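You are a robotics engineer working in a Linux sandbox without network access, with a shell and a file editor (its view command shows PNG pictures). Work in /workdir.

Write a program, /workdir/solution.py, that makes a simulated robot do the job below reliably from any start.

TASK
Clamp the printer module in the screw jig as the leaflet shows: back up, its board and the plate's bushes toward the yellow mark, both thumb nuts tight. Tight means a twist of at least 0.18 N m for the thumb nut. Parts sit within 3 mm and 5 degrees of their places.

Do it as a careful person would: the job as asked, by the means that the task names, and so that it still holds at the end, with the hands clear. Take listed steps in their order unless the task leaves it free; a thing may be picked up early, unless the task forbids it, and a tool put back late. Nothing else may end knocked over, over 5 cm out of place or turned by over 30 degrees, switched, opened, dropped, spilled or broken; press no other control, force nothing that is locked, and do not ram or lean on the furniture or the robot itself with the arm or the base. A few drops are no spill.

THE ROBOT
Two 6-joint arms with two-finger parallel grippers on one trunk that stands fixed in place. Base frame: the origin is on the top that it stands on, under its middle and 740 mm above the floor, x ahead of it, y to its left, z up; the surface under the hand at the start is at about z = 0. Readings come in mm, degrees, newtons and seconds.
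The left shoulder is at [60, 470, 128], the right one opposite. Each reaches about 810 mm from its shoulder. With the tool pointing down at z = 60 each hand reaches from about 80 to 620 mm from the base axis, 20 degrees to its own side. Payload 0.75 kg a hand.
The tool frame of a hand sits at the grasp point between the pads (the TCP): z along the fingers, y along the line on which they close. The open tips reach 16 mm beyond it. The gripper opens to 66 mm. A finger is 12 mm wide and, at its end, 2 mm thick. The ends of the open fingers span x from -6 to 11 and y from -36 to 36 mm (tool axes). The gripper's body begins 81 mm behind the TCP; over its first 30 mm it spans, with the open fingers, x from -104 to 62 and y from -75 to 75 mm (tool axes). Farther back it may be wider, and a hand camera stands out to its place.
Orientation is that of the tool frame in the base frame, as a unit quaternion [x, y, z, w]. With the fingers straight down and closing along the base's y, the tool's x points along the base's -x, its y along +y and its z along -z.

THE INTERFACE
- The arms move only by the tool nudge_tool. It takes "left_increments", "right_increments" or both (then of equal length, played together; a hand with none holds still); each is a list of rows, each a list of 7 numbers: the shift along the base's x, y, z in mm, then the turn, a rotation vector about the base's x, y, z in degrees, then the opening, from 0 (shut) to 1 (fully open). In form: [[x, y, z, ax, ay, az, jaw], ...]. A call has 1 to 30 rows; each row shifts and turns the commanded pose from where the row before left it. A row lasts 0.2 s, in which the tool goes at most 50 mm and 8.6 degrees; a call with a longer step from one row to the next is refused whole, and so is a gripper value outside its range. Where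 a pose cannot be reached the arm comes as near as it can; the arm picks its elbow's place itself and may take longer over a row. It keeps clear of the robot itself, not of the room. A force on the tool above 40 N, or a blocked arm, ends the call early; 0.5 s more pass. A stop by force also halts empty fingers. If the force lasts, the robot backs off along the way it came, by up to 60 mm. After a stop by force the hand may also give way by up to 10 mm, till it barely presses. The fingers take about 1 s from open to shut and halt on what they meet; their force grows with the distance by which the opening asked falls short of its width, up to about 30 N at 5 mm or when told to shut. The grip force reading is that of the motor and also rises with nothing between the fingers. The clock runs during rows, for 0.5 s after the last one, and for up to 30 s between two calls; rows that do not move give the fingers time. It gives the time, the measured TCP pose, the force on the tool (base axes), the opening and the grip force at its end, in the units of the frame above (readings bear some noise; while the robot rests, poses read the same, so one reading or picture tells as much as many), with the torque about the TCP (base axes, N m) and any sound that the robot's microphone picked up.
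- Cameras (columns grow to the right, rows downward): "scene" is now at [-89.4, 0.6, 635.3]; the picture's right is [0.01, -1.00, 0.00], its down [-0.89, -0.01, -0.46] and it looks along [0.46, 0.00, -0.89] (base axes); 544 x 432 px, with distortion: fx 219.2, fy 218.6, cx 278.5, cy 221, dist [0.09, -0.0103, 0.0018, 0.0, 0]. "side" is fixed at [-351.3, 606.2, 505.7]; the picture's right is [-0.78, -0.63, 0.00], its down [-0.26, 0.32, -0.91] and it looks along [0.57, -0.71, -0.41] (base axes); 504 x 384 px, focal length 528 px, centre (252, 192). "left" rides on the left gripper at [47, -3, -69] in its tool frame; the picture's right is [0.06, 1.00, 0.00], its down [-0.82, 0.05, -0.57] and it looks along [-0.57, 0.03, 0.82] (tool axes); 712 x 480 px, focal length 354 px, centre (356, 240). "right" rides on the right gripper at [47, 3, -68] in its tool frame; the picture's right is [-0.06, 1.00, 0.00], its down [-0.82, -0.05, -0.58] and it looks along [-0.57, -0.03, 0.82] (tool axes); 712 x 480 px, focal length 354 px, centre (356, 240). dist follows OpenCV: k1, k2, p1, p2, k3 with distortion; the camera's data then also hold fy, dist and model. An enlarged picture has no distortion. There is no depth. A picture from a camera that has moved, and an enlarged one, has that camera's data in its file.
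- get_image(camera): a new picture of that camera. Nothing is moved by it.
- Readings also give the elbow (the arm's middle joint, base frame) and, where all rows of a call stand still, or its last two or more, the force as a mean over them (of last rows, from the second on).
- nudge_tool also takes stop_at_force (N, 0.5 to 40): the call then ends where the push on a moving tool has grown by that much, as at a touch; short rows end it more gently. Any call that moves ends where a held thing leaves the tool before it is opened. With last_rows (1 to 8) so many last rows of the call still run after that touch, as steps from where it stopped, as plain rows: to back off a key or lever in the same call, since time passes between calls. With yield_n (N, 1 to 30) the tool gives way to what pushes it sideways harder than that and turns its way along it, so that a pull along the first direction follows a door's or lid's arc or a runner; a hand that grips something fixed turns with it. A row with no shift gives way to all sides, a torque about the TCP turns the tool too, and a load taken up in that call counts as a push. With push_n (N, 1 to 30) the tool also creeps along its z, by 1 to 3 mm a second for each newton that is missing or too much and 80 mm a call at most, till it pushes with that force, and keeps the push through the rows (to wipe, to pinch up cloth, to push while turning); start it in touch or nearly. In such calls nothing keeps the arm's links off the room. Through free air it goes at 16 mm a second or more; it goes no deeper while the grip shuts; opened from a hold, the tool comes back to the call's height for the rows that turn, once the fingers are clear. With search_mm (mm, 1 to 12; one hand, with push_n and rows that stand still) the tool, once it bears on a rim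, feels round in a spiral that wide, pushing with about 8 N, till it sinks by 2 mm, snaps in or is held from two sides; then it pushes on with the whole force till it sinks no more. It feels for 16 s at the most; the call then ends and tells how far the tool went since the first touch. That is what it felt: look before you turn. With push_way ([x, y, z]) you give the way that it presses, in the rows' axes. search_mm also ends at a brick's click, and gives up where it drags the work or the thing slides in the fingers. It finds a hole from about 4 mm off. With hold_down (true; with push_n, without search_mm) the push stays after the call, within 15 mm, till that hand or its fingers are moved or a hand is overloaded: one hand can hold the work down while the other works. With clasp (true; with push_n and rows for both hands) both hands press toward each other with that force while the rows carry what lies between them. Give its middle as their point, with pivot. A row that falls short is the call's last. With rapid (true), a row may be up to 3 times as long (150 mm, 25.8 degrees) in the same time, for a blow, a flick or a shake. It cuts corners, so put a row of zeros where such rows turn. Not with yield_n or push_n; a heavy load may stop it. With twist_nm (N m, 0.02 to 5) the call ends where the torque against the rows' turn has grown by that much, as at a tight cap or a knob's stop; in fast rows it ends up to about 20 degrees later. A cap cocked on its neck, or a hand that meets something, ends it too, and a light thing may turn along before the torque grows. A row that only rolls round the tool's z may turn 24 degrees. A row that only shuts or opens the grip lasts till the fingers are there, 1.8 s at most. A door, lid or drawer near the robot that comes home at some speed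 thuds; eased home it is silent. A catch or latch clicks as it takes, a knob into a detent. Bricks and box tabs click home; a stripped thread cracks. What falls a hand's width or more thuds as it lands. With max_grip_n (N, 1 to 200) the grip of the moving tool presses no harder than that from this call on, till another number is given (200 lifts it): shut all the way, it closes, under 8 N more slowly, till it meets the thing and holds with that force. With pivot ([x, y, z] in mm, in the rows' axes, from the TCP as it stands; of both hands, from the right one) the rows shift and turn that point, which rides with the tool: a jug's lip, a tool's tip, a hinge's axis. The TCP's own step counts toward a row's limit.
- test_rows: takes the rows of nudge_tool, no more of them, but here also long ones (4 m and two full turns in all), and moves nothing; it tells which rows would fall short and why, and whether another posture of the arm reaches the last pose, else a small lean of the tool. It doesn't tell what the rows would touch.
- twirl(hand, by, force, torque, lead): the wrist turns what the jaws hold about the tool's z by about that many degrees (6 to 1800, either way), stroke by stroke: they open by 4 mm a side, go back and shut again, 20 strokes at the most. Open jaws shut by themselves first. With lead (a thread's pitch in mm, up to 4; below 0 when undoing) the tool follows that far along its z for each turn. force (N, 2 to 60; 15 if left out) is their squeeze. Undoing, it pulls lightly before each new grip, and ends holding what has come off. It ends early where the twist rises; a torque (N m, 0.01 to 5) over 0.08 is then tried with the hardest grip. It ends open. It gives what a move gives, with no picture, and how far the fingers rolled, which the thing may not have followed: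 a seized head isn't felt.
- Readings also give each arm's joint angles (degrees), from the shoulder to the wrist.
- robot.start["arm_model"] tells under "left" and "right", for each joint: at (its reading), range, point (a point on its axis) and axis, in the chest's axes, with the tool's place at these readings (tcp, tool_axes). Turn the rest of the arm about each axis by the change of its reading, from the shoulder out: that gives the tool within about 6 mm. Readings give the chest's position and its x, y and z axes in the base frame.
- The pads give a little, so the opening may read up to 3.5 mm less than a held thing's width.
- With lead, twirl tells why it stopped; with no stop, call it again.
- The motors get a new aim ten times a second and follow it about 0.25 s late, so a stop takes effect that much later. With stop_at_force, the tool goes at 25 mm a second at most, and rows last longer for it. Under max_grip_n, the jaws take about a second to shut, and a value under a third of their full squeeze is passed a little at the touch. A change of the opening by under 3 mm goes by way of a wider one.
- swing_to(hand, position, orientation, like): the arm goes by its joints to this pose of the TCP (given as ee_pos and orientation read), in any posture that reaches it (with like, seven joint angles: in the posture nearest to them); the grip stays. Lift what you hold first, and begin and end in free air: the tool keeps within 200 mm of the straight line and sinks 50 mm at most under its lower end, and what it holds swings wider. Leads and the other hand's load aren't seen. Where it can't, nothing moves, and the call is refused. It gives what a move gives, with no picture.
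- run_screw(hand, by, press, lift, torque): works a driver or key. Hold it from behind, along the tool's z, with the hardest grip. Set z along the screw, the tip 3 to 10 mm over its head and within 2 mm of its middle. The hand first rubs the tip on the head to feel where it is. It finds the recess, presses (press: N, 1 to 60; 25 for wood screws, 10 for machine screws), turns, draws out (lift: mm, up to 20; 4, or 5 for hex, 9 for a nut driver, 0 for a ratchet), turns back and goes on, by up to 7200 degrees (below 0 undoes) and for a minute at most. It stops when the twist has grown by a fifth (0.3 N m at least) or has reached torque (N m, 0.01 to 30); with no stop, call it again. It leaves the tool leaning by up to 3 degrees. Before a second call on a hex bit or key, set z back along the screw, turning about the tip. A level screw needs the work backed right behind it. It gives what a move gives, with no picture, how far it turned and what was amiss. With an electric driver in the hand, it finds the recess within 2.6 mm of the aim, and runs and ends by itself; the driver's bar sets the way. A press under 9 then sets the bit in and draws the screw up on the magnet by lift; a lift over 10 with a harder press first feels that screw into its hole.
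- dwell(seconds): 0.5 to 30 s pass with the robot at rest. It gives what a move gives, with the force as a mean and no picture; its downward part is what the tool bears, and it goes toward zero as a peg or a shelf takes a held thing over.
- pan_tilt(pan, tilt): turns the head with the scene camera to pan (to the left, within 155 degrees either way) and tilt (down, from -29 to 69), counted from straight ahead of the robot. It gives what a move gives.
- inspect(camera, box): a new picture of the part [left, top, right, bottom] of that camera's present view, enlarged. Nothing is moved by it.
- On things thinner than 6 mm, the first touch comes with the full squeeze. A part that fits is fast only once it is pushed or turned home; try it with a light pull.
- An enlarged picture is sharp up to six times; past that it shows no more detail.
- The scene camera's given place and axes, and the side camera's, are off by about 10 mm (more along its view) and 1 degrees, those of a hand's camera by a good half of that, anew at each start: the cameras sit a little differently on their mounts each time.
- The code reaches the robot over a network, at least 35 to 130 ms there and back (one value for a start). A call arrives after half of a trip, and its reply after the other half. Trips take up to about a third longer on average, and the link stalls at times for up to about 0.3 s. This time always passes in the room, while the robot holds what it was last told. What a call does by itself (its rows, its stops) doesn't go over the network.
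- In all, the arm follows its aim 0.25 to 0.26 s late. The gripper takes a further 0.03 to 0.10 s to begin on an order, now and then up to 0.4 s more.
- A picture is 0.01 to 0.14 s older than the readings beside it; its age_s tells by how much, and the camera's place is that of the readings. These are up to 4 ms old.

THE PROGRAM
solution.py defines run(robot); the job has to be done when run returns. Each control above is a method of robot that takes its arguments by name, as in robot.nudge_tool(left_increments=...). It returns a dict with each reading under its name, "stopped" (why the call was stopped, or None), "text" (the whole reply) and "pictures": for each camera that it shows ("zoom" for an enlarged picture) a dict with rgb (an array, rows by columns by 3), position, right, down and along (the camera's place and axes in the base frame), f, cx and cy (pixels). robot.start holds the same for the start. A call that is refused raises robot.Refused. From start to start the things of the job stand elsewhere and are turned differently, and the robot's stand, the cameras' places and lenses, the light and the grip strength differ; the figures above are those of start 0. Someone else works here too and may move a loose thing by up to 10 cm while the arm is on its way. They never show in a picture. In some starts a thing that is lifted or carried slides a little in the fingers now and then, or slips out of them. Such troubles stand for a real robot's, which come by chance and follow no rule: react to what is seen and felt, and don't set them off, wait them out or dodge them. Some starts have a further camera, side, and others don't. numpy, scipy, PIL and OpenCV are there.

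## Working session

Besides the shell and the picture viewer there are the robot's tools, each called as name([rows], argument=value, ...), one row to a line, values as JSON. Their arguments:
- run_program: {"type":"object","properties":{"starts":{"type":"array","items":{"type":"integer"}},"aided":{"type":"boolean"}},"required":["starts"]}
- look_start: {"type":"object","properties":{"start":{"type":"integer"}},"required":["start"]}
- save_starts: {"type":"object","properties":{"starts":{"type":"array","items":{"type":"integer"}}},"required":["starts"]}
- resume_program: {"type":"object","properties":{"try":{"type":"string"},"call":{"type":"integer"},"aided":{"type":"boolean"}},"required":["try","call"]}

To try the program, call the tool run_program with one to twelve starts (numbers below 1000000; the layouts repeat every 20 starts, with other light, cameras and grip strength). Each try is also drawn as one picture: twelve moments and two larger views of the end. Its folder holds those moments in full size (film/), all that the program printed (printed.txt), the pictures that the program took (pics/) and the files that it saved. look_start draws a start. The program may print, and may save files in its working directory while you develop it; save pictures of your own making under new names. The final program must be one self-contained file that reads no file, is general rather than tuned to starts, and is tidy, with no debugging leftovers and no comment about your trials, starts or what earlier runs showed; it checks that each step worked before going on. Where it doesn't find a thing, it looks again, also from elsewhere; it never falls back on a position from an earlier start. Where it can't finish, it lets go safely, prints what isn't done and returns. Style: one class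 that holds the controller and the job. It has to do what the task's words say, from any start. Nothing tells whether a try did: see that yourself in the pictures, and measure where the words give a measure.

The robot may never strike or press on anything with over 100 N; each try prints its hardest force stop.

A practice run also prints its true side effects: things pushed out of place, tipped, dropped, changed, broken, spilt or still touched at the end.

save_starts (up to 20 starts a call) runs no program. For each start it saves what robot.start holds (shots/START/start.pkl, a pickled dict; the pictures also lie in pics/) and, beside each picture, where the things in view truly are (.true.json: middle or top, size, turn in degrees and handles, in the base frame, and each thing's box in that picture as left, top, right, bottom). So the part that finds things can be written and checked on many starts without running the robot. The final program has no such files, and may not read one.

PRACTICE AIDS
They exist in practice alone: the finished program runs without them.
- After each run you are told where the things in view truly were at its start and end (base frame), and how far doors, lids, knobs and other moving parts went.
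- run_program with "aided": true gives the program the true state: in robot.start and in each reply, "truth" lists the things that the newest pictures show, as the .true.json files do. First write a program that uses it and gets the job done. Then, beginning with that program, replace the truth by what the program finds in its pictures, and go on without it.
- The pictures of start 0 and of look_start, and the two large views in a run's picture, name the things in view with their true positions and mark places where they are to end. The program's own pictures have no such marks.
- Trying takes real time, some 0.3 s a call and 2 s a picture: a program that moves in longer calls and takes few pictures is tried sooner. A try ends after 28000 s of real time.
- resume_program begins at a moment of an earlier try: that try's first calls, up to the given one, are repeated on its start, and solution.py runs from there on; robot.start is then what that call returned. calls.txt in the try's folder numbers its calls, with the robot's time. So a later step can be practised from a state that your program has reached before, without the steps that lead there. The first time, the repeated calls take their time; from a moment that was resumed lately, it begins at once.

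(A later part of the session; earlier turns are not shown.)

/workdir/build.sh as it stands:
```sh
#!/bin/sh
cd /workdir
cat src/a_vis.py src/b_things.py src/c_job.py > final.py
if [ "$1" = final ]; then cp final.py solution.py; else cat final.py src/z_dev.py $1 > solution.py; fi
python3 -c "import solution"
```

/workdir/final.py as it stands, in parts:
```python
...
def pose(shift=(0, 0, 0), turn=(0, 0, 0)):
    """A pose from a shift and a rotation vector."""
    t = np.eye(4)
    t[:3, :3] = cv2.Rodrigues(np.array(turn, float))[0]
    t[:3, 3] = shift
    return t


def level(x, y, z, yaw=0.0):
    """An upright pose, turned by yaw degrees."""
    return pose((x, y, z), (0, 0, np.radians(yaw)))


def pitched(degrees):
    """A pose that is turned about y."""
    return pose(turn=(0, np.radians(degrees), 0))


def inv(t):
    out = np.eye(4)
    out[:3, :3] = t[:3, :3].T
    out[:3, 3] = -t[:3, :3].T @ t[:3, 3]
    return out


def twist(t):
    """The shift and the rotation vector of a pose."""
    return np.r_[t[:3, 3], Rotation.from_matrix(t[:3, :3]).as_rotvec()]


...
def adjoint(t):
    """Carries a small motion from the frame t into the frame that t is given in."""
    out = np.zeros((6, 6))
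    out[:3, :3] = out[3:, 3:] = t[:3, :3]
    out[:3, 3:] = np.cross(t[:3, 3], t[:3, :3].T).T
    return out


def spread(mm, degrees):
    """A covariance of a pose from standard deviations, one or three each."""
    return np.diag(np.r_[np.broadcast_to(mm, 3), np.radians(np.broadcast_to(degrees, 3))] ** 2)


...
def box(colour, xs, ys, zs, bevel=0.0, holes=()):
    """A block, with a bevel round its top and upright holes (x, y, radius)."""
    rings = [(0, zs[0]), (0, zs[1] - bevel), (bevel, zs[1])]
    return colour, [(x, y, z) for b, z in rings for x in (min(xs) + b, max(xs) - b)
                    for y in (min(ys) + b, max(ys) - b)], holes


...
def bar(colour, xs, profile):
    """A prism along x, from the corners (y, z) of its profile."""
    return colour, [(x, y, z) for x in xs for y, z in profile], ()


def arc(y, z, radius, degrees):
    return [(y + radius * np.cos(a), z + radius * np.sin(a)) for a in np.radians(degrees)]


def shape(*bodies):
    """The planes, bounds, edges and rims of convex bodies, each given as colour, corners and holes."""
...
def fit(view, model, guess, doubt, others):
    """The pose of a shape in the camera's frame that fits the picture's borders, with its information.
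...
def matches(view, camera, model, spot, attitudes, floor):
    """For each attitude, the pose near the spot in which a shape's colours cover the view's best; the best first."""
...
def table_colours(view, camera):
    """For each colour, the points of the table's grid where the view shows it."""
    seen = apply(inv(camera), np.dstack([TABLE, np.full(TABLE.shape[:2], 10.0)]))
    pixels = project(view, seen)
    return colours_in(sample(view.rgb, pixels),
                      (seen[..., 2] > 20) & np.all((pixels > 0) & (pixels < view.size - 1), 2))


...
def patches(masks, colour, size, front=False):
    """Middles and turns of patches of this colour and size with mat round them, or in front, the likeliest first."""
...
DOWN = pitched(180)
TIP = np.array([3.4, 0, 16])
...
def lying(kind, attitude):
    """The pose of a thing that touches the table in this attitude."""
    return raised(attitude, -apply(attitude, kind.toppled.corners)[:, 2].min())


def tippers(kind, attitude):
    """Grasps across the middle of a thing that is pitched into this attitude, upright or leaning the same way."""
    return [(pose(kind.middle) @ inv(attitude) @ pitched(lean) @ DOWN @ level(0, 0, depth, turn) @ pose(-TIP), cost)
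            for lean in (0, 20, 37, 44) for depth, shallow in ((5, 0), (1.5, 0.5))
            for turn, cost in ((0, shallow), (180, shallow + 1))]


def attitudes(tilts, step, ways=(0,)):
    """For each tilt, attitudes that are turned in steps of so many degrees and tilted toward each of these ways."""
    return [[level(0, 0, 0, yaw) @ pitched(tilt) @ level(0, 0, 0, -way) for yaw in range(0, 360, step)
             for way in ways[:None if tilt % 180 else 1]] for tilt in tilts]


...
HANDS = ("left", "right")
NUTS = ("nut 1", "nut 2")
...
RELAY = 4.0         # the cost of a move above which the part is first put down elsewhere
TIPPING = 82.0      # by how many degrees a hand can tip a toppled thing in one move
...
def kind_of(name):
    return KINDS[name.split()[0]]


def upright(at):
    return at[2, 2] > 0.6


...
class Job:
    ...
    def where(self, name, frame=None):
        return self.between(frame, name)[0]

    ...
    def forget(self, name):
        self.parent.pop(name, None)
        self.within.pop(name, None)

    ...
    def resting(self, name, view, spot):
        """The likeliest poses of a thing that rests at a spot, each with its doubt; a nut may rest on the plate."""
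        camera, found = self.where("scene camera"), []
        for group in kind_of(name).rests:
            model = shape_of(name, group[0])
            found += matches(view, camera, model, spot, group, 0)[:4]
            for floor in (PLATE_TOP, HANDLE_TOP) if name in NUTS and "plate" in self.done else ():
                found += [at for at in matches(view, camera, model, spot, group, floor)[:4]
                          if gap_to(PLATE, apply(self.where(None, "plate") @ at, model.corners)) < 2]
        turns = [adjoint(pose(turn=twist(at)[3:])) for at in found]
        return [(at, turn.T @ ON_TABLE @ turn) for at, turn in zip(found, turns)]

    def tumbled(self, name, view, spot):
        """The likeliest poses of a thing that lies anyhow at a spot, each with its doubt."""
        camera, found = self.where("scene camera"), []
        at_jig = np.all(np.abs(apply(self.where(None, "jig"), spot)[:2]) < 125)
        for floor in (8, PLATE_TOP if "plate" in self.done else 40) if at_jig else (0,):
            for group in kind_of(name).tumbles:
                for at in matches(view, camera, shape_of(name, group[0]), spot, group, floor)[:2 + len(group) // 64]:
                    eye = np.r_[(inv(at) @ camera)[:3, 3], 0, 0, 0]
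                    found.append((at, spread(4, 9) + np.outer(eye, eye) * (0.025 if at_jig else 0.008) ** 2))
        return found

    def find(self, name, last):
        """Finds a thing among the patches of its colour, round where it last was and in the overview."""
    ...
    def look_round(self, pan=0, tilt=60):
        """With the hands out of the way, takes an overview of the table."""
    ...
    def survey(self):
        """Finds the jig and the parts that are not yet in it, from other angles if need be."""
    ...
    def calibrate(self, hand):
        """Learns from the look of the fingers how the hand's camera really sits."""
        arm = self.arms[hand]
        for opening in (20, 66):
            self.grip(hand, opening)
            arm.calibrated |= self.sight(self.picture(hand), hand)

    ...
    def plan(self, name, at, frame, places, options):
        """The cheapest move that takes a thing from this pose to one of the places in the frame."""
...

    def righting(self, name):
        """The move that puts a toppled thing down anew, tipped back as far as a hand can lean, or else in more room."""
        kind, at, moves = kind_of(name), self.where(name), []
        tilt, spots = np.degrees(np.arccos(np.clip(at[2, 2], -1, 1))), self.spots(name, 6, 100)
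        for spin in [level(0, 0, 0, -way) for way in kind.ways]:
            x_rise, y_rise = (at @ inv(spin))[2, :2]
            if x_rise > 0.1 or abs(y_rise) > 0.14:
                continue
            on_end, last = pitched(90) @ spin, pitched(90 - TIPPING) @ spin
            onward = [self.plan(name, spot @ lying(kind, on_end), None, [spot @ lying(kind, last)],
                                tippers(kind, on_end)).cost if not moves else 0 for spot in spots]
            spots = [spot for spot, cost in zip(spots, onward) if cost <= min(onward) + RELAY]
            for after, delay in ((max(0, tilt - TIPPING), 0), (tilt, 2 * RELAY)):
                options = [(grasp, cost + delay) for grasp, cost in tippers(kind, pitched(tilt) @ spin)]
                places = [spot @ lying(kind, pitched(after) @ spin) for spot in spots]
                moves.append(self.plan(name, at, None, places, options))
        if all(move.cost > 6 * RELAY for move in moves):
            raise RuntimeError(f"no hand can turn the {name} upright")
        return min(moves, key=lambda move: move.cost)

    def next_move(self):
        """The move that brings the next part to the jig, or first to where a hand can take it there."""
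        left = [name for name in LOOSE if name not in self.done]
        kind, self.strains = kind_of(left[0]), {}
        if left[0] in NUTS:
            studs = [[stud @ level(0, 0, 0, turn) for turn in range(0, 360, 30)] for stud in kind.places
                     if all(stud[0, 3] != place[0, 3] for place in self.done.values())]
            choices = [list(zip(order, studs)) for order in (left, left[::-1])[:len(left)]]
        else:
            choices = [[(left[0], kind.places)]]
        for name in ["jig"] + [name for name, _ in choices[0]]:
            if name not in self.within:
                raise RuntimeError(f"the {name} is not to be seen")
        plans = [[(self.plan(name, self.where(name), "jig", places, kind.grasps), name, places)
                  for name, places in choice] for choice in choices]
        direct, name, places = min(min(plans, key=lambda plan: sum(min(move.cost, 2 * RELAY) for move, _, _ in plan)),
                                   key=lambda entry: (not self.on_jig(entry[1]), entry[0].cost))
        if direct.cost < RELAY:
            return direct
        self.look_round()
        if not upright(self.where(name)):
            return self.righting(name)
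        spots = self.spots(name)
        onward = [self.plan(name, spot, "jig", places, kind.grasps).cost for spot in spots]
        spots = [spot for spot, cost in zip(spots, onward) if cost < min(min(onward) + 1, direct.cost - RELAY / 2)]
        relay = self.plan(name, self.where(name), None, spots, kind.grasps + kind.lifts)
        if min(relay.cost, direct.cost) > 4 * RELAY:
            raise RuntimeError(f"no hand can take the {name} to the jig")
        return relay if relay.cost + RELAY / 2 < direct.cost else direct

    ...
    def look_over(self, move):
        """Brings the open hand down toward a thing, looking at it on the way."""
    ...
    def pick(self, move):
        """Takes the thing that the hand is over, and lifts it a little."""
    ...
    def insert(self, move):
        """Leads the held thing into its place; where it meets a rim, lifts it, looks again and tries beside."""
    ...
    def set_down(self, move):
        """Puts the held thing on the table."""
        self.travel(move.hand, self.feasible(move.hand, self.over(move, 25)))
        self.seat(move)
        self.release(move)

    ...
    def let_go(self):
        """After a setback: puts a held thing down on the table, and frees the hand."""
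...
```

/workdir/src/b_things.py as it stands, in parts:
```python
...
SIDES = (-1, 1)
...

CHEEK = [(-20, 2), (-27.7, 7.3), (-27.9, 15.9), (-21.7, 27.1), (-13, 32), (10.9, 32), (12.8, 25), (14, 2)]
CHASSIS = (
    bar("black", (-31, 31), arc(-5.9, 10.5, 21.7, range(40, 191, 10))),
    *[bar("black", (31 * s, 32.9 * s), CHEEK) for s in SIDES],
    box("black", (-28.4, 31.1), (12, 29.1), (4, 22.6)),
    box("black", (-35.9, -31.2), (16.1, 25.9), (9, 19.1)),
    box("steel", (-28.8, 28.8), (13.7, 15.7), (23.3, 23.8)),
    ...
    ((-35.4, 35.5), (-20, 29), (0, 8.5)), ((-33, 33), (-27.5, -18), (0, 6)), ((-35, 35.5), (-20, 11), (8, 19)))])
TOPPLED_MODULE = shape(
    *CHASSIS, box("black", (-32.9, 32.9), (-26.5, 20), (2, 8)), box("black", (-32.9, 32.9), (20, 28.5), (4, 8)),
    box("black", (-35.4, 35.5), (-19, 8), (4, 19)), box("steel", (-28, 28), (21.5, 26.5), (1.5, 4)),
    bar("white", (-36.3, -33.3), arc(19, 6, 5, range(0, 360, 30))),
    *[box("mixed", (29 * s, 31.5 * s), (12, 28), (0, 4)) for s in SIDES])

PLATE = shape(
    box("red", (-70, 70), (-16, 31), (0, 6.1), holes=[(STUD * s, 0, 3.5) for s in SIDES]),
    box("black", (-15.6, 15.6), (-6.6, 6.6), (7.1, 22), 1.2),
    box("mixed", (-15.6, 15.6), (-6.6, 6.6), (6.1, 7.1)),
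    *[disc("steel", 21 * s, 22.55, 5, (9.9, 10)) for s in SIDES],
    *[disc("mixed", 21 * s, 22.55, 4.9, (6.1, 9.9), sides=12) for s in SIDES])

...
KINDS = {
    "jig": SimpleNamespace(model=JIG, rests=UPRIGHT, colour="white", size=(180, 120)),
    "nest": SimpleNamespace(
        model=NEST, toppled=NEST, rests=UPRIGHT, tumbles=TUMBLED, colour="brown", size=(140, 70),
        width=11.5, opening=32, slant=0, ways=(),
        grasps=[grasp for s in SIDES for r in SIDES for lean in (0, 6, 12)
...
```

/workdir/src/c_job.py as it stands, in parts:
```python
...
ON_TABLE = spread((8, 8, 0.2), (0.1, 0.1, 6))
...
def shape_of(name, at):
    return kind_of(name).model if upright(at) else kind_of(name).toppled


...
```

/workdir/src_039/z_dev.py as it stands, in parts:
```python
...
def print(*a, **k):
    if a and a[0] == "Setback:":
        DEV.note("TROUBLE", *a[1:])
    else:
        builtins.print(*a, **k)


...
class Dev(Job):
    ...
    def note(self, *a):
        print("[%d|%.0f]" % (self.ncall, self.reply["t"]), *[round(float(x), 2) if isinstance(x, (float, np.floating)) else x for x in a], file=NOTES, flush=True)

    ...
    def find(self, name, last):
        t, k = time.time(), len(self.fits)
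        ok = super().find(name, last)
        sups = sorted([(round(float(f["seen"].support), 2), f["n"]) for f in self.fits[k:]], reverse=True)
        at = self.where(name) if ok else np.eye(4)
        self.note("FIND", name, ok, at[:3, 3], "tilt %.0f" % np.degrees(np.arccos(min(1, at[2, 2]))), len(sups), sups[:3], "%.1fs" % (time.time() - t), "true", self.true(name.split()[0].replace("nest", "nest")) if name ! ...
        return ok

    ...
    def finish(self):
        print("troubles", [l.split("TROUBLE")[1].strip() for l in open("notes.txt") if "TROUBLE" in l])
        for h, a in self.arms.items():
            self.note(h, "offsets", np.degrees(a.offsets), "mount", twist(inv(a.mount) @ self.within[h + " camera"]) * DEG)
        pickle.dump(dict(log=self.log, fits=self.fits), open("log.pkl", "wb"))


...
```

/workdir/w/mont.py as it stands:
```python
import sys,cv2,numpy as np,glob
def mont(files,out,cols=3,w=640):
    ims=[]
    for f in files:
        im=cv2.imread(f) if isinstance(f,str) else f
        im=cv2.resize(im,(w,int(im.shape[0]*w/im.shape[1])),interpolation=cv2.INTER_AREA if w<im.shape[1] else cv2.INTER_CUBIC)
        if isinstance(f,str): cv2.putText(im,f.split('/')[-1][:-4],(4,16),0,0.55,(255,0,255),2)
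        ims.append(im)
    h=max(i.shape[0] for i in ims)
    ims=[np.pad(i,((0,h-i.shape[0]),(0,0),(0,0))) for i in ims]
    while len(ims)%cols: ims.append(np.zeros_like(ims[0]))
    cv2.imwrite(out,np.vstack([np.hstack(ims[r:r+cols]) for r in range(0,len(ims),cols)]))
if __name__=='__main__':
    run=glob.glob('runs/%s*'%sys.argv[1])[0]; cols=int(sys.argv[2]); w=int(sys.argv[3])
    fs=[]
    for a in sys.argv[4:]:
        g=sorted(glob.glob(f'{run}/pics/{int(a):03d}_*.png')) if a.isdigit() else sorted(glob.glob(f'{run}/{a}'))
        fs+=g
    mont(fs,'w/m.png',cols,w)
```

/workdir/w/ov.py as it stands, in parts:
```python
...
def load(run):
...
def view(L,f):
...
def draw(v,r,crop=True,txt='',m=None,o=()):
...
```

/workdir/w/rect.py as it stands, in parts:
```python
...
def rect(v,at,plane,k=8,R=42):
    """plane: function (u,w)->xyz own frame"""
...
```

```bash
cd /workdir; cat > w/e43.py <<'EOF'
import sys; sys.path.insert(0,'w'); from ed import *
a=open(C).read(); i=a.index('    def righting(self, name):'); j=a.index('    def next_move(self):')
open(C,'w').write(a[:i]+'''    def righting(self, name):
        """The move that puts a toppled thing down anew, tipped back as far as a hand can lean, or else in more room."""
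        kind, at, spots, moves = kind_of(name), self.where(name), self.spots(name, 6, 100), []
        tilt = np.degrees(np.arccos(np.clip(at[2, 2], -1, 1)))
        on_end, last = lying(kind, pitched(90)), lying(kind, pitched(90 - TIPPING))
        onward = [self.plan(name, spot @ on_end, None, [spot @ last], tippers(kind, pitched(90))) for spot in spots]
        spots = [spot for spot, move in zip(spots, onward) if all(move.cost <= other.cost + RELAY for other in onward)]
        for spin in [level(0, 0, 0, way) for way in kind.ways]:
            x_rise, y_rise = (at @ inv(spin))[2, :2]
            if x_rise < 0.1 and abs(y_rise) < 0.14:
                for after, delay in ((max(0, tilt - TIPPING), 0), (tilt, 2 * RELAY)):
                    places = [spot @ lying(kind, pitched(after) @ spin) for spot in spots]
                    options = [(grasp, cost + delay) for grasp, cost in tippers(kind, pitched(tilt) @ spin)]
                    moves.append(self.plan(name, at, None, places, options))
        if all(move.cost > 6 * RELAY for move in moves):
            raise RuntimeError(f"no hand can turn the {name} upright")
        return min(moves, key=lambda move: move.cost)

'''+a[j:])
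sub(C, '''        if not upright(self.where(name)):
            return self.righting(name)''', '''        if kind.ways and not upright(self.where(name)):
            return self.righting(name)''')
sub(C, '[:2 + len(group) // 64]:', '[:taken]:')
sub(C, '''        camera, found = self.where("scene camera"), []
        at_jig''', '''        camera, taken, found = self.where("scene camera"), 2 if name in NUTS else 5, []
        at_jig''')
sub(B, "level(0, 0, 0, -way) for yaw", "level(0, 0, 0, way) for yaw")
sub(Z, '''        self.note("FIND", name, ok, at[:3, 3], "tilt %.0f"''', '''        self.note("FIND", name, ok, at[:3, 3], "up", at[2, :3], "tilt %.0f"''')
EOF
python3 w/e43.py; cat > src/x7.py <<'EOF'


def run(robot):
    """dev: turns the module front up, then lets the job's own planner right it"""
    job, name = Dev(robot), "module"
    kind = kind_of(name)
    rng = np.random.default_rng(int(abs(robot.start["left_ee_pos"][0]) * 1000 + abs(robot.start["right_ee_pos"][1]) * 77))
    first, seq = rng.integers(2), []
    def resurvey():
        job.done = dict.fromkeys(("nest", "plate") + NUTS)
        keep = {n: job.done.pop(n) for n in ("plate",)}
        last = [tuple(job.where(name)[:3, 3] * (1, 1, 0))] if name in job.within else []
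        job.done = {}
        job.forget(name); job.look_round(); ok = job.find(name, last)
        seq.append(tuple(job.where(name)[2, :3].round(1).tolist()) if ok else None)
        return ok
    try:
        job.survey()
        for h in HANDS:
            job.calibrate(h)
        for n in range(4):
            at, spots, moves = job.where(name), job.spots(name, 6, 100), []
            if at[2, 2] < -0.9:
                break
            tilt = np.degrees(np.arccos(np.clip(at[2, 2], -1, 1)))
            job.strains = {}
            for spin in [level(0, 0, 0, t) for t in ((180 * first,) if tilt < 20 else (0, 180))]:
                x, y = (at @ inv(spin))[2, :2]
                if abs(y) < 0.14 and x < 0.1:
                    opts = [(pose(kind.middle) @ inv(pitched(tilt) @ spin) @ pitched(-lean) @ DOWN @ level(0, 0, d, t) @ pose(-TIP), (t == 0) + (d < 2) / 2) for lean in (37, 44) for d in (5, 1.5) for t in (0, 180)]
                    moves.append(job.plan(name, at, None, [s @ lying(kind, pitched(tilt + 82) @ spin) for s in spots], opts))
            m = min(moves, key=lambda m: m.cost)
            if m.cost > 12:
                job.note("TROUBLE", "no toppling plan")
                m = job.plan(name, at, None, spots, kind.grasps)
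            job.note("TOPPLE", name, tilt, m.cost, m.hand)
            try:
                job.look_over(m); job.pick(m); job.set_down(m)
            except RuntimeError as e:
                job.note("TROUBLE", "toppling", e)
                job.let_go()
            if not resurvey():
                break
        job.note("TOPPLED")
        seq.append("|")
        for n in range(6):
            if name not in job.within or upright(job.where(name)):
                break
            try:
                job.strains = {}
                t = time.time()
                m = job.righting(name)
                job.note("RIGHT", name, m.cost, m.hand, m.place[:3, 3], m.place[2, 2], "%.0fs" % (time.time() - t))
                job.look_over(m); job.pick(m); job.set_down(m)
            except RuntimeError as e:
                job.note("TROUBLE", e)
                job.let_go()
            resurvey()
    except Exception:
        print(traceback.format_exc())
    print("sequence", seq)
    job.finish()
EOF
./build.sh src/x7.py; awk 'length>120' final.py
```

```text
(no output)
```

run_program(starts=[0,5,13], aided=true)

```text
start 0: the program ran to its end; ended at 117 s after 78 calls; force stops 0; side effects: none; picture: runs/042_start0/film.png
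truly, at the start (base frame, mm): module nest middle [175.0, 164.0, 11.0], turned -137.0 degrees; bare printer module middle [300.0, 241.0, 16.0], turned 87.0 degrees; guide plate middle [329.0, -197.0, 11.0], turned -39.0 degrees; thumb nut middle [115.0, -110.0, 8.0], turned 167.0 degrees; thumb nut middle [367.0, -41.0, 8.0], turned 12.0 degrees; screw jig leaflet middle [531.0, 17.0, 133.0], turned -91.0 degrees; solder reel middle [465.0, -410.0, 15.0], turned 130.0 degrees; top case middle [265.0, 500.0, 16.0], turned -88.0 degrees; pink display cloth middle [544.0, 438.0, 20.0]
truly, at the end (base frame, mm): module nest middle [175.0, 164.0, 11.0], turned -137.0 degrees; bare printer module middle [359.0, 129.0, 36.0], turned -162.0 degrees; guide plate middle [329.0, -197.0, 11.0], turned -39.0 degrees; thumb nut middle [115.0, -110.0, 8.0], turned 167.0 degrees; thumb nut middle [367.0, -41.0, 8.0], turned 12.0 degrees; solder reel middle [465.0, -410.0, 15.0], turned 130.0 degrees; top case middle [265.0, 500.0, 16.0], turned -88.0 degrees; pink display cloth middle [544.0, 438.0, 20.0]; solder reel middle [495.0, -500.0, 15.0], turned 90.0 degrees; printer cover middle [415.0, 610.0, 18.0], turned -86.0 degrees; solder reel middle [575.0, -440.0, 15.0], turned 170.0 degrees; display middle [315.0, 625.0, 5.0], turned -93.0 degrees; keypad middle [220.0, 625.0, 7.0], turned -85.0 degrees; screw jig leaflet middle [531.0, 17.0, 133.0], turned -91.0 degrees; bottom case middle [295.0, 760.0, 25.0], turned -90.0 degrees
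Traceback (most recent call last):
  File "solution.py", line 1733, in run
    job.note("TOPPLE", name, tilt, m.cost, m.hand)
                                           ^^^^^^
AttributeError: 'types.SimpleNamespace' object has no attribute 'hand'

sequence [(0.0, -0.0, 1.0), (-1.0, -0.0, 0.0)]
troubles ['toppling the module is not where it was', 'no toppling plan']

start 5: the program ran to its end; ended at 97 s after 63 calls; force stops 0; side effects: none; picture: runs/042_start5/film.png
truly, at the start (base frame, mm): module nest middle [224.0, 147.0, 11.0], turned 37.0 degrees; bare printer module middle [437.0, 140.0, 16.0], turned 76.0 degrees; guide plate middle [419.0, -169.0, 11.0], turned 114.0 degrees; thumb nut middle [444.0, 44.0, 8.0], turned -86.0 degrees; thumb nut middle [322.0, -150.0, 8.0], turned -79.0 degrees; screw jig leaflet middle [617.0, 38.0, 133.0], turned -92.0 degrees; solder reel middle [515.0, -410.0, 15.0], turned 130.0 degrees; top case middle [315.0, 500.0, 16.0], turned -88.0 degrees
truly, at the end (base frame, mm): module nest middle [224.0, 147.0, 11.0], turned 37.0 degrees; bare printer module middle [104.0, -82.0, 36.0], turned -178.0 degrees; guide plate middle [419.0, -169.0, 11.0], turned 114.0 degrees; thumb nut middle [444.0, 44.0, 8.0], turned -86.0 degrees; thumb nut middle [322.0, -150.0, 8.0], turned -79.0 degrees; top case middle [315.0, 500.0, 16.0], turned -88.0 degrees; solder reel middle [515.0, -410.0, 15.0], turned 130.0 degrees; solder reel middle [545.0, -500.0, 15.0], turned 90.0 degrees; pink display cloth middle [594.0, 438.0, 20.0]; display middle [365.0, 625.0, 5.0], turned -93.0 degrees; printer cover middle [465.0, 610.0, 18.0], turned -86.0 degrees; keypad middle [270.0, 625.0, 7.0], turned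 -85.0 degrees; solder reel middle [625.0, -440.0, 15.0], turned 170.0 degrees
sequence [None, '|']
troubles []

start 13: the program ran to its end; ended at 106 s after 71 calls; force stops 0; side effects: none; picture: runs/042_start13/film.png
truly, at the start (base frame, mm): module nest middle [204.0, 298.0, 11.0], turned -118.0 degrees; bare printer module middle [351.0, 171.0, 16.0], turned 117.0 degrees; guide plate middle [267.0, -190.0, 11.0], turned -110.0 degrees; thumb nut middle [354.0, 57.0, 8.0], turned 143.0 degrees; thumb nut middle [324.0, -63.0, 8.0], turned 23.0 degrees; screw jig leaflet middle [524.0, 10.0, 133.0], turned -90.0 degrees; top case middle [215.0, 500.0, 16.0], turned -88.0 degrees; pink display cloth middle [494.0, 438.0, 20.0]
truly, at the end (base frame, mm): module nest middle [204.0, 298.0, 11.0], turned -118.0 degrees; bare printer module middle [43.0, 149.0, 36.0], turned 93.0 degrees; guide plate middle [267.0, -190.0, 11.0], turned -110.0 degrees; thumb nut middle [354.0, 57.0, 8.0], turned 143.0 degrees; thumb nut middle [324.0, -63.0, 8.0], turned 23.0 degrees; solder reel middle [415.0, -410.0, 15.0], turned 130.0 degrees; pink display cloth middle [494.0, 438.0, 20.0]; solder reel middle [445.0, -500.0, 15.0], turned 90.0 degrees; top case middle [215.0, 500.0, 16.0], turned -88.0 degrees; solder reel middle [525.0, -440.0, 15.0], turned 170.0 degrees; printer cover middle [365.0, 610.0, 18.0], turned -86.0 degrees; display middle [265.0, 625.0, 5.0], turned -93.0 degrees; keypad middle [170.0, 625.0, 7.0], turned -85.0 degrees; screw jig leaflet middle [524.0, 10.0, 133.0], turned -90.0 degrees
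sequence [(-0.0, 0.0, 1.0), None, '|']
troubles ['toppling the left hand cannot reach where it has to go']
```

```bash
cd /workdir; for s in 0 5 13; do grep -E "STOPPED|TROUBLE|TOPPLE|FIND module|see.? module" runs/042_start$s/notes.txt | cut -c1-150 | tail -8; echo; done; python3 - <<'EOF'
import sys; sys.path.insert(0,'w'); sys.path.insert(0,'.')
import ov; from ov import *
ims=[]
for s in (0,5,13):
    L=load('042_start%d'%s) if s!=1 else None
    F=[f for f in L['fits'] if f['name']=='module']
    hand=[f for f in F if f['camera']!='scene camera'][-1]
    sc=max([f for f in F if f['camera']=='scene camera' and f['n']>hand['n']],key=lambda f:f['seen'].support*(f['seen'].count>24))
    for f in (sc,):
        at=S.inv(f['frames'][None])@f['guess']
        ims.append(draw(view(L,f),f['seen'],txt='%d %.2f'%(f['n'],f['seen'].support),m=S.shape_of('module',at),o=()))
    print(s,[(f['n']) for f in F if f['camera']=='scene camera' and f['n']>hand['n']][::20])
mont(ims,'w/m.png',3,480)
EOF
```

```text
[39|56]   see module l sup 0.96 n 164 sur 0.74 [-2.17  2.44  0.37  0.59  0.59  0.14] 
[41|58]   see module l sup 0.91 n 234 sur 0.7 [-0.66 -0.53 -0.07  0.14 -0.02  0.33] 
[41|58]   see+ module l sup 0.91 n 244 sur 0.26 [-0.88 -0.5   0.15  0.31  0.39  0.38] 
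[43|60]   see module l sup 0.93 n 287 sur 0.75 [-0.48  0.09 -0.49  0.26  0.15  0.12] 
[49|67]   see module l sup 0.9 n 492 sur 2.47 [ 0.02 -0.27  1.92  3.7   0.08  0.03] 
[49|67]   see+ module l sup 0.91 n 492 sur 1.67 [ 0.03 -0.25  1.93  3.78  0.05  0.05] 
[78|103] FIND module True [364.71 120.55  36.  ] up [-1. -0.  0.] tilt 90 260 [(0.73, 72), (0.72, 78), (0.71, 78)] 134.1s true [('module', [359.0, 129
[78|103] TROUBLE no toppling plan

[26|35]   see module r sup 0.89 n 188 sur 1.31 [ 0.44  1.74  2.68  0.88 -0.58 -0.12] 
[26|35]   see+ module r sup 0.89 n 194 sur 0.65 [ 0.66  1.84  2.53  1.09 -1.08 -0.29] 
[28|37]   see module r sup 0.82 n 259 sur 1.1 [ 0.73  1.31  0.16  0.48 -0.5  -0.08] 
[28|37]   see+ module r sup 0.81 n 257 sur 0.38 [ 0.87  1.35  0.13  0.6  -0.62 -0.09] 
[35|47]   see module r sup 0.65 n 182 sur 1.61 [-0.52 -0.78  1.11  2.36 -0.65 -0.14] 
[35|47]   see+ module r sup 0.65 n 184 sur 1.26 [-0.3  -0.77  1.08  2.62 -0.61 -0.02] 
[63|80] FIND module False [0. 0. 0.] up [0. 0. 1.] tilt 0 306 [(0.65, 63), (0.28, 59), (0.28, 58)] 130.6s true [('module', [104.0, -82.0, 36.0], -178.
[63|80] TOPPLED

[34|44]   see module l sup 0.91 n 203 sur 1.2 [ 0.44  1.34  0.17 -0.55 -0.66  0.01] 
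[34|44]   see+ module l sup 0.92 n 204 sur 0.37 [ 0.47  1.19  0.2  -0.95 -0.96 -0.06] 
[36|47]   see module l sup 0.88 n 285 sur 0.98 [ 0.91  0.51  0.16 -0.51 -0.23  0.1 ] 
[36|47]   see+ module l sup 0.89 n 289 sur 0.27 [ 0.87  0.41  0.18 -0.84 -0.38  0.03] 
[42|55]   see module l sup 0.82 n 298 sur 0.96 [-0.02 -1.34  0.33 -0.8  -0.15  0.12] 
[42|55]   see+ module l sup 0.82 n 296 sur 0.76 [-0.04 -1.34  0.34 -0.85 -0.15  0.12] 
[71|88] FIND module False [0. 0. 0.] up [0. 0. 1.] tilt 0 310 [(0.32, 65), (0.29, 64), (0.29, 63)] 153.2s true [('module', [43.0, 149.0, 36.0], 93.0, 
[71|88] TOPPLED

0 [72, 73, 75, 78, 72, 72, 73, 73, 74, 75, 75, 78, 78]
5 [57, 58, 59, 60, 63, 57, 57, 58, 58, 59, 59, 60, 62, 62, 63, 63]
13 [63, 64, 65, 67, 71, 63, 63, 64, 64, 65, 65, 67, 70, 70, 71, 71]
```

View /workdir/w/m.png

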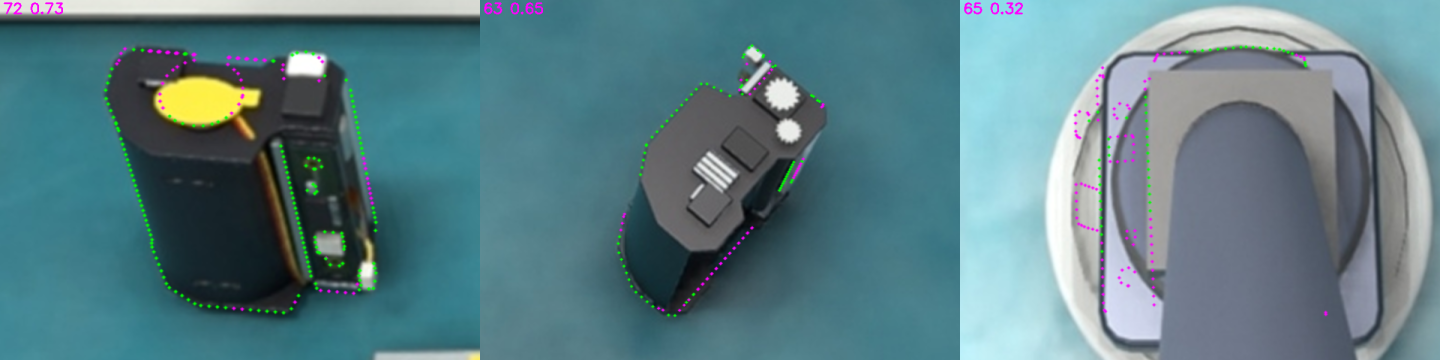

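```bash
cd /workdir; python3 - <<'EOF'
import sys; sys.path.insert(0,'w'); sys.path.insert(0,'.')
from ov import *
from rect import rect
ims=[]
for s,x in ((0,-33),(5,33)):
    L=load('042_start%d'%s)
    F=[f for f in L['fits'] if f['name']=='module']
    hand=[f for f in F if f['camera']!='scene camera'][-1]
    f=max([f for f in F if f['camera']=='scene camera' and f['n']>hand['n']],key=lambda f:f['seen'].support*(f['seen'].count>24))
    print((S.inv(f['frames'][None])@f['seen'].at)[:3].round(2))
    ims.append(rect(view(L,f),f['seen'].at,lambda u,w:(0*u+x,u,w),k=7,R=42)[230:])
L=load('042_start13'); f=[f for f in L['fits'] if f['n']==71][0]
im=cv2.resize(view(L,f).rgb[...,::-1].astype(np.uint8),(451,358))
cv2.imwrite('w/m.png',np.hstack(ims+[im]))
print([(round(f['seen'].support,2),(S.inv(f['frames'][None])@f['guess'])[2].round(1).tolist()) for f in L['fits'] if f['n']==71][:16])
EOF
```

```text
[[ -0.    -0.11  -0.99 364.9 ]
 [  0.    -0.99   0.11 121.22]
 [ -1.    -0.     0.    36.09]]
[[  0.01   0.72   0.69 101.04]
 [ -0.01  -0.69   0.72 -98.19]
 [  1.    -0.01  -0.    35.58]]
[(np.float64(0.17), [-0.0, 0.0, 1.0, 0.0]), (np.float64(0.07), [0.0, 0.0, 1.0, 0.0]), (np.float64(0.13), [-0.0, -0.0, 1.0, 0.0]), (np.float64(0.09), [-0.0, -0.0, 1.0, 0.0]), (np.float64(0.23), [-1.0, -0.0, 0.0, 36.0]), (np.float64(0.17), [-1.0, -0.0, 0.0, 36.0]), (np.float64(0.13), [-1.0, -0.0, 0.0, 36.0]), (np.float64(0.14), [-1.0, -0.0, 0.0, 36.0]), (np.float64(0.06), [1.0, -0.0, 0.0, 36.3]), (np.float64(0.13), [1.0, -0.0, 0.0, 36.3]), (np.float64(0.02), [1.0, -0.0, 0.0, 36.3]), (np.float64(0.17), [1.0, -0.0, -0.0, 36.3]), (np.float64(0.11), [-0.0, -0.0, -1.0, 32.2]), (np.float64(0.07), [-0.0, -0.0, -1.0, 32.2]), (np.float64(0.04), [-0.0, -0.0, -1.0, 32.2]), (np.float64(0.06), [-0.0, -0.0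, -1.0, 32.2])]
```

View /workdir/w/m.png

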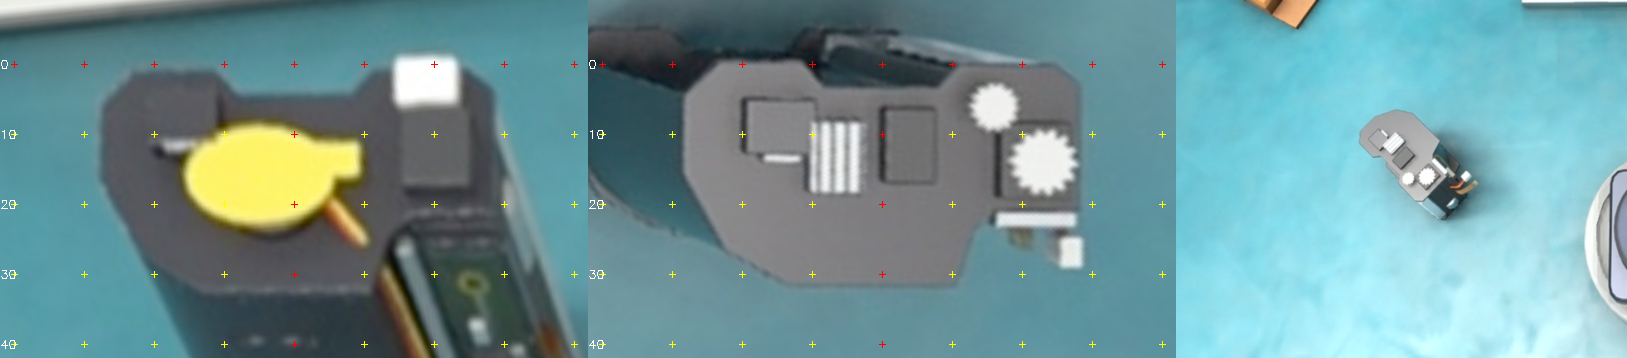

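```bash
cd /workdir; cat > w/e44.py <<'EOF'
import sys; sys.path.insert(0,'w'); from ed import *
a=open(B).read(); i=a.index('TOPPLED_MODULE = shape('); j=a.index('PLATE = shape(')
open(B,'w').write(a[:i]+'''TOPPLED_MODULE = shape(
    *CHASSIS,
    *[bar("black", (31 * s, 32.9 * s), lobe) for s in SIDES for lobe in (
        [(-27.9, 8), (-27.9, 4), (-23, 0), (-11.5, 0), (-9, 3.5), (-9, 8)],
        [(8, 3.5), (12, 0.3), (25, 0.3), (28.5, 3.5), (28.5, 21), (12, 21)])],
    box("black", (-31, 31), (-27, -24), (4.2, 8)), box("black", (-35.4, 35.4), (-19, -9.5), (5, 13)),
    box("steel", (-28, 28), (21.5, 26.5), (1.5, 4)),
    *[bar("white", xs, arc(*gear, range(0, 360, 30))) for xs, gear in (
        ((-36, -33.3), (19, 6, 5)), ((33, 36), (16, 6, 3.2)), ((35, 36.1), (23, 14, 4.4)))],
    *[box("mixed", (29 * s, 31 * s), (12, 28), (0, 4)) for s in SIDES])

'''+a[j:])
sub(B,'CHEEK = [(-20, 2), (-27.7, 7.3), (-27.9, 15.9), (-21.7, 27.1), (-13, 32), (10.9, 32), (12.8, 25), (14, 2)]','CHEEK = [(-20, 3.5), (-27.7, 7.3), (-27.9, 15.9), (-21.7, 27.1), (-13, 32), (10.9, 32), (12.8, 25), (14, 3.5)]')
EOF
python3 w/e44.py; ./build.sh; cat > w/t7.py <<'EOF'
"""offline: resting guesses for the module in logged close views. t7.py RUN:n ..."""
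import sys; sys.path.insert(0,'w'); sys.path.insert(0,'.')
from ov import *
np.set_printoptions(precision=1,suppress=True,linewidth=200)
ims=[]
for a in sys.argv[1:]:
    run,n=a.split(':'); L=load(run); f=[f for f in L['fits'] if f['n']==int(n)][0]; v=view(L,f); cam=S.inv(f['frames'][None])
    spots=S.patches(S.table_colours(v,cam),'black',(64,64)); res=[]
    for x,y,_ in spots[:2]:
        for g in S.KINDS['module'].rests:
            m=S.shape_of('module',g[0])
            for at in S.matches(v,cam,m,np.array([x,y,10]),g,0)[:4]:
                turn=S.adjoint(S.pose(turn=S.twist(at)[3:]))
                s=S.fit(v,m,S.inv(cam)@at,turn.T@S.ON_TABLE@turn+S.spread(.6,.5),[]); res.append((s.support*(s.count>24),s,m,at))
    res.sort(key=lambda r:-r[0]); print(a,np.array(spots)[:,:2].tolist(),[(round(float(r[0]),2),r[3][2,:3].round().astype(int).tolist()) for r in res[:4]])
    if res: ims.append(draw(v,res[0][1],txt=a[9:]+' %.2f'%res[0][0],m=res[0][2]))
mont(ims,'w/m.png',min(len(ims),3),480)
EOF
python3 w/t7.py 042_start0:72 042_start5:63 042_start13:71 039_start3111:190 039_start3111:205 034_start1016:95
```

```text
042_start0:72 [[372.0, 126.0], [501.0, 54.0], [408.0, 180.0]] [(0.79, [-1, 0, 0]), (0.77, [-1, 0, 0]), (0.76, [-1, 0, 0]), (0.29, [0, 0, -1])]
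042_start5:63 [[114.0, -93.0], [27.0, 3.0], [21.0, -63.0], [165.0, -132.0]] [(0.82, [1, 0, 0]), (0.75, [1, 0, 0]), (0.22, [0, 0, -1]), (0.18, [-1, 0, 0])]
042_start13:71 [[39.0, 135.0], [78.0, 186.0], [-3.0, 45.0], [120.0, 54.0]] [(0.26, [-1, 0, 0]), (0.26, [-1, 0, 0]), (0.25, [-1, 0, 0]), (0.25, [-1, 0, 0])]
039_start3111:190 [[453.0, 33.0], [597.0, -33.0], [348.0, -60.0]] [(0.69, [0, 0, -1]), (0.69, [0, 0, -1]), (0.68, [0, 0, -1]), (0.68, [0, 0, -1])]
039_start3111:205 [[450.0, 33.0], [246.0, 99.0]] [(0.66, [0, 0, -1]), (0.66, [0, 0, -1]), (0.65, [0, 0, -1]), (0.63, [0, 0, -1])]
034_start1016:95 [[162.0, 12.0], [174.0, -51.0]] [(0.66, [0, 0, -1]), (0.66, [0, 0, -1]), (0.65, [0, 0, -1]), (0.65, [0, 0, -1])]
```

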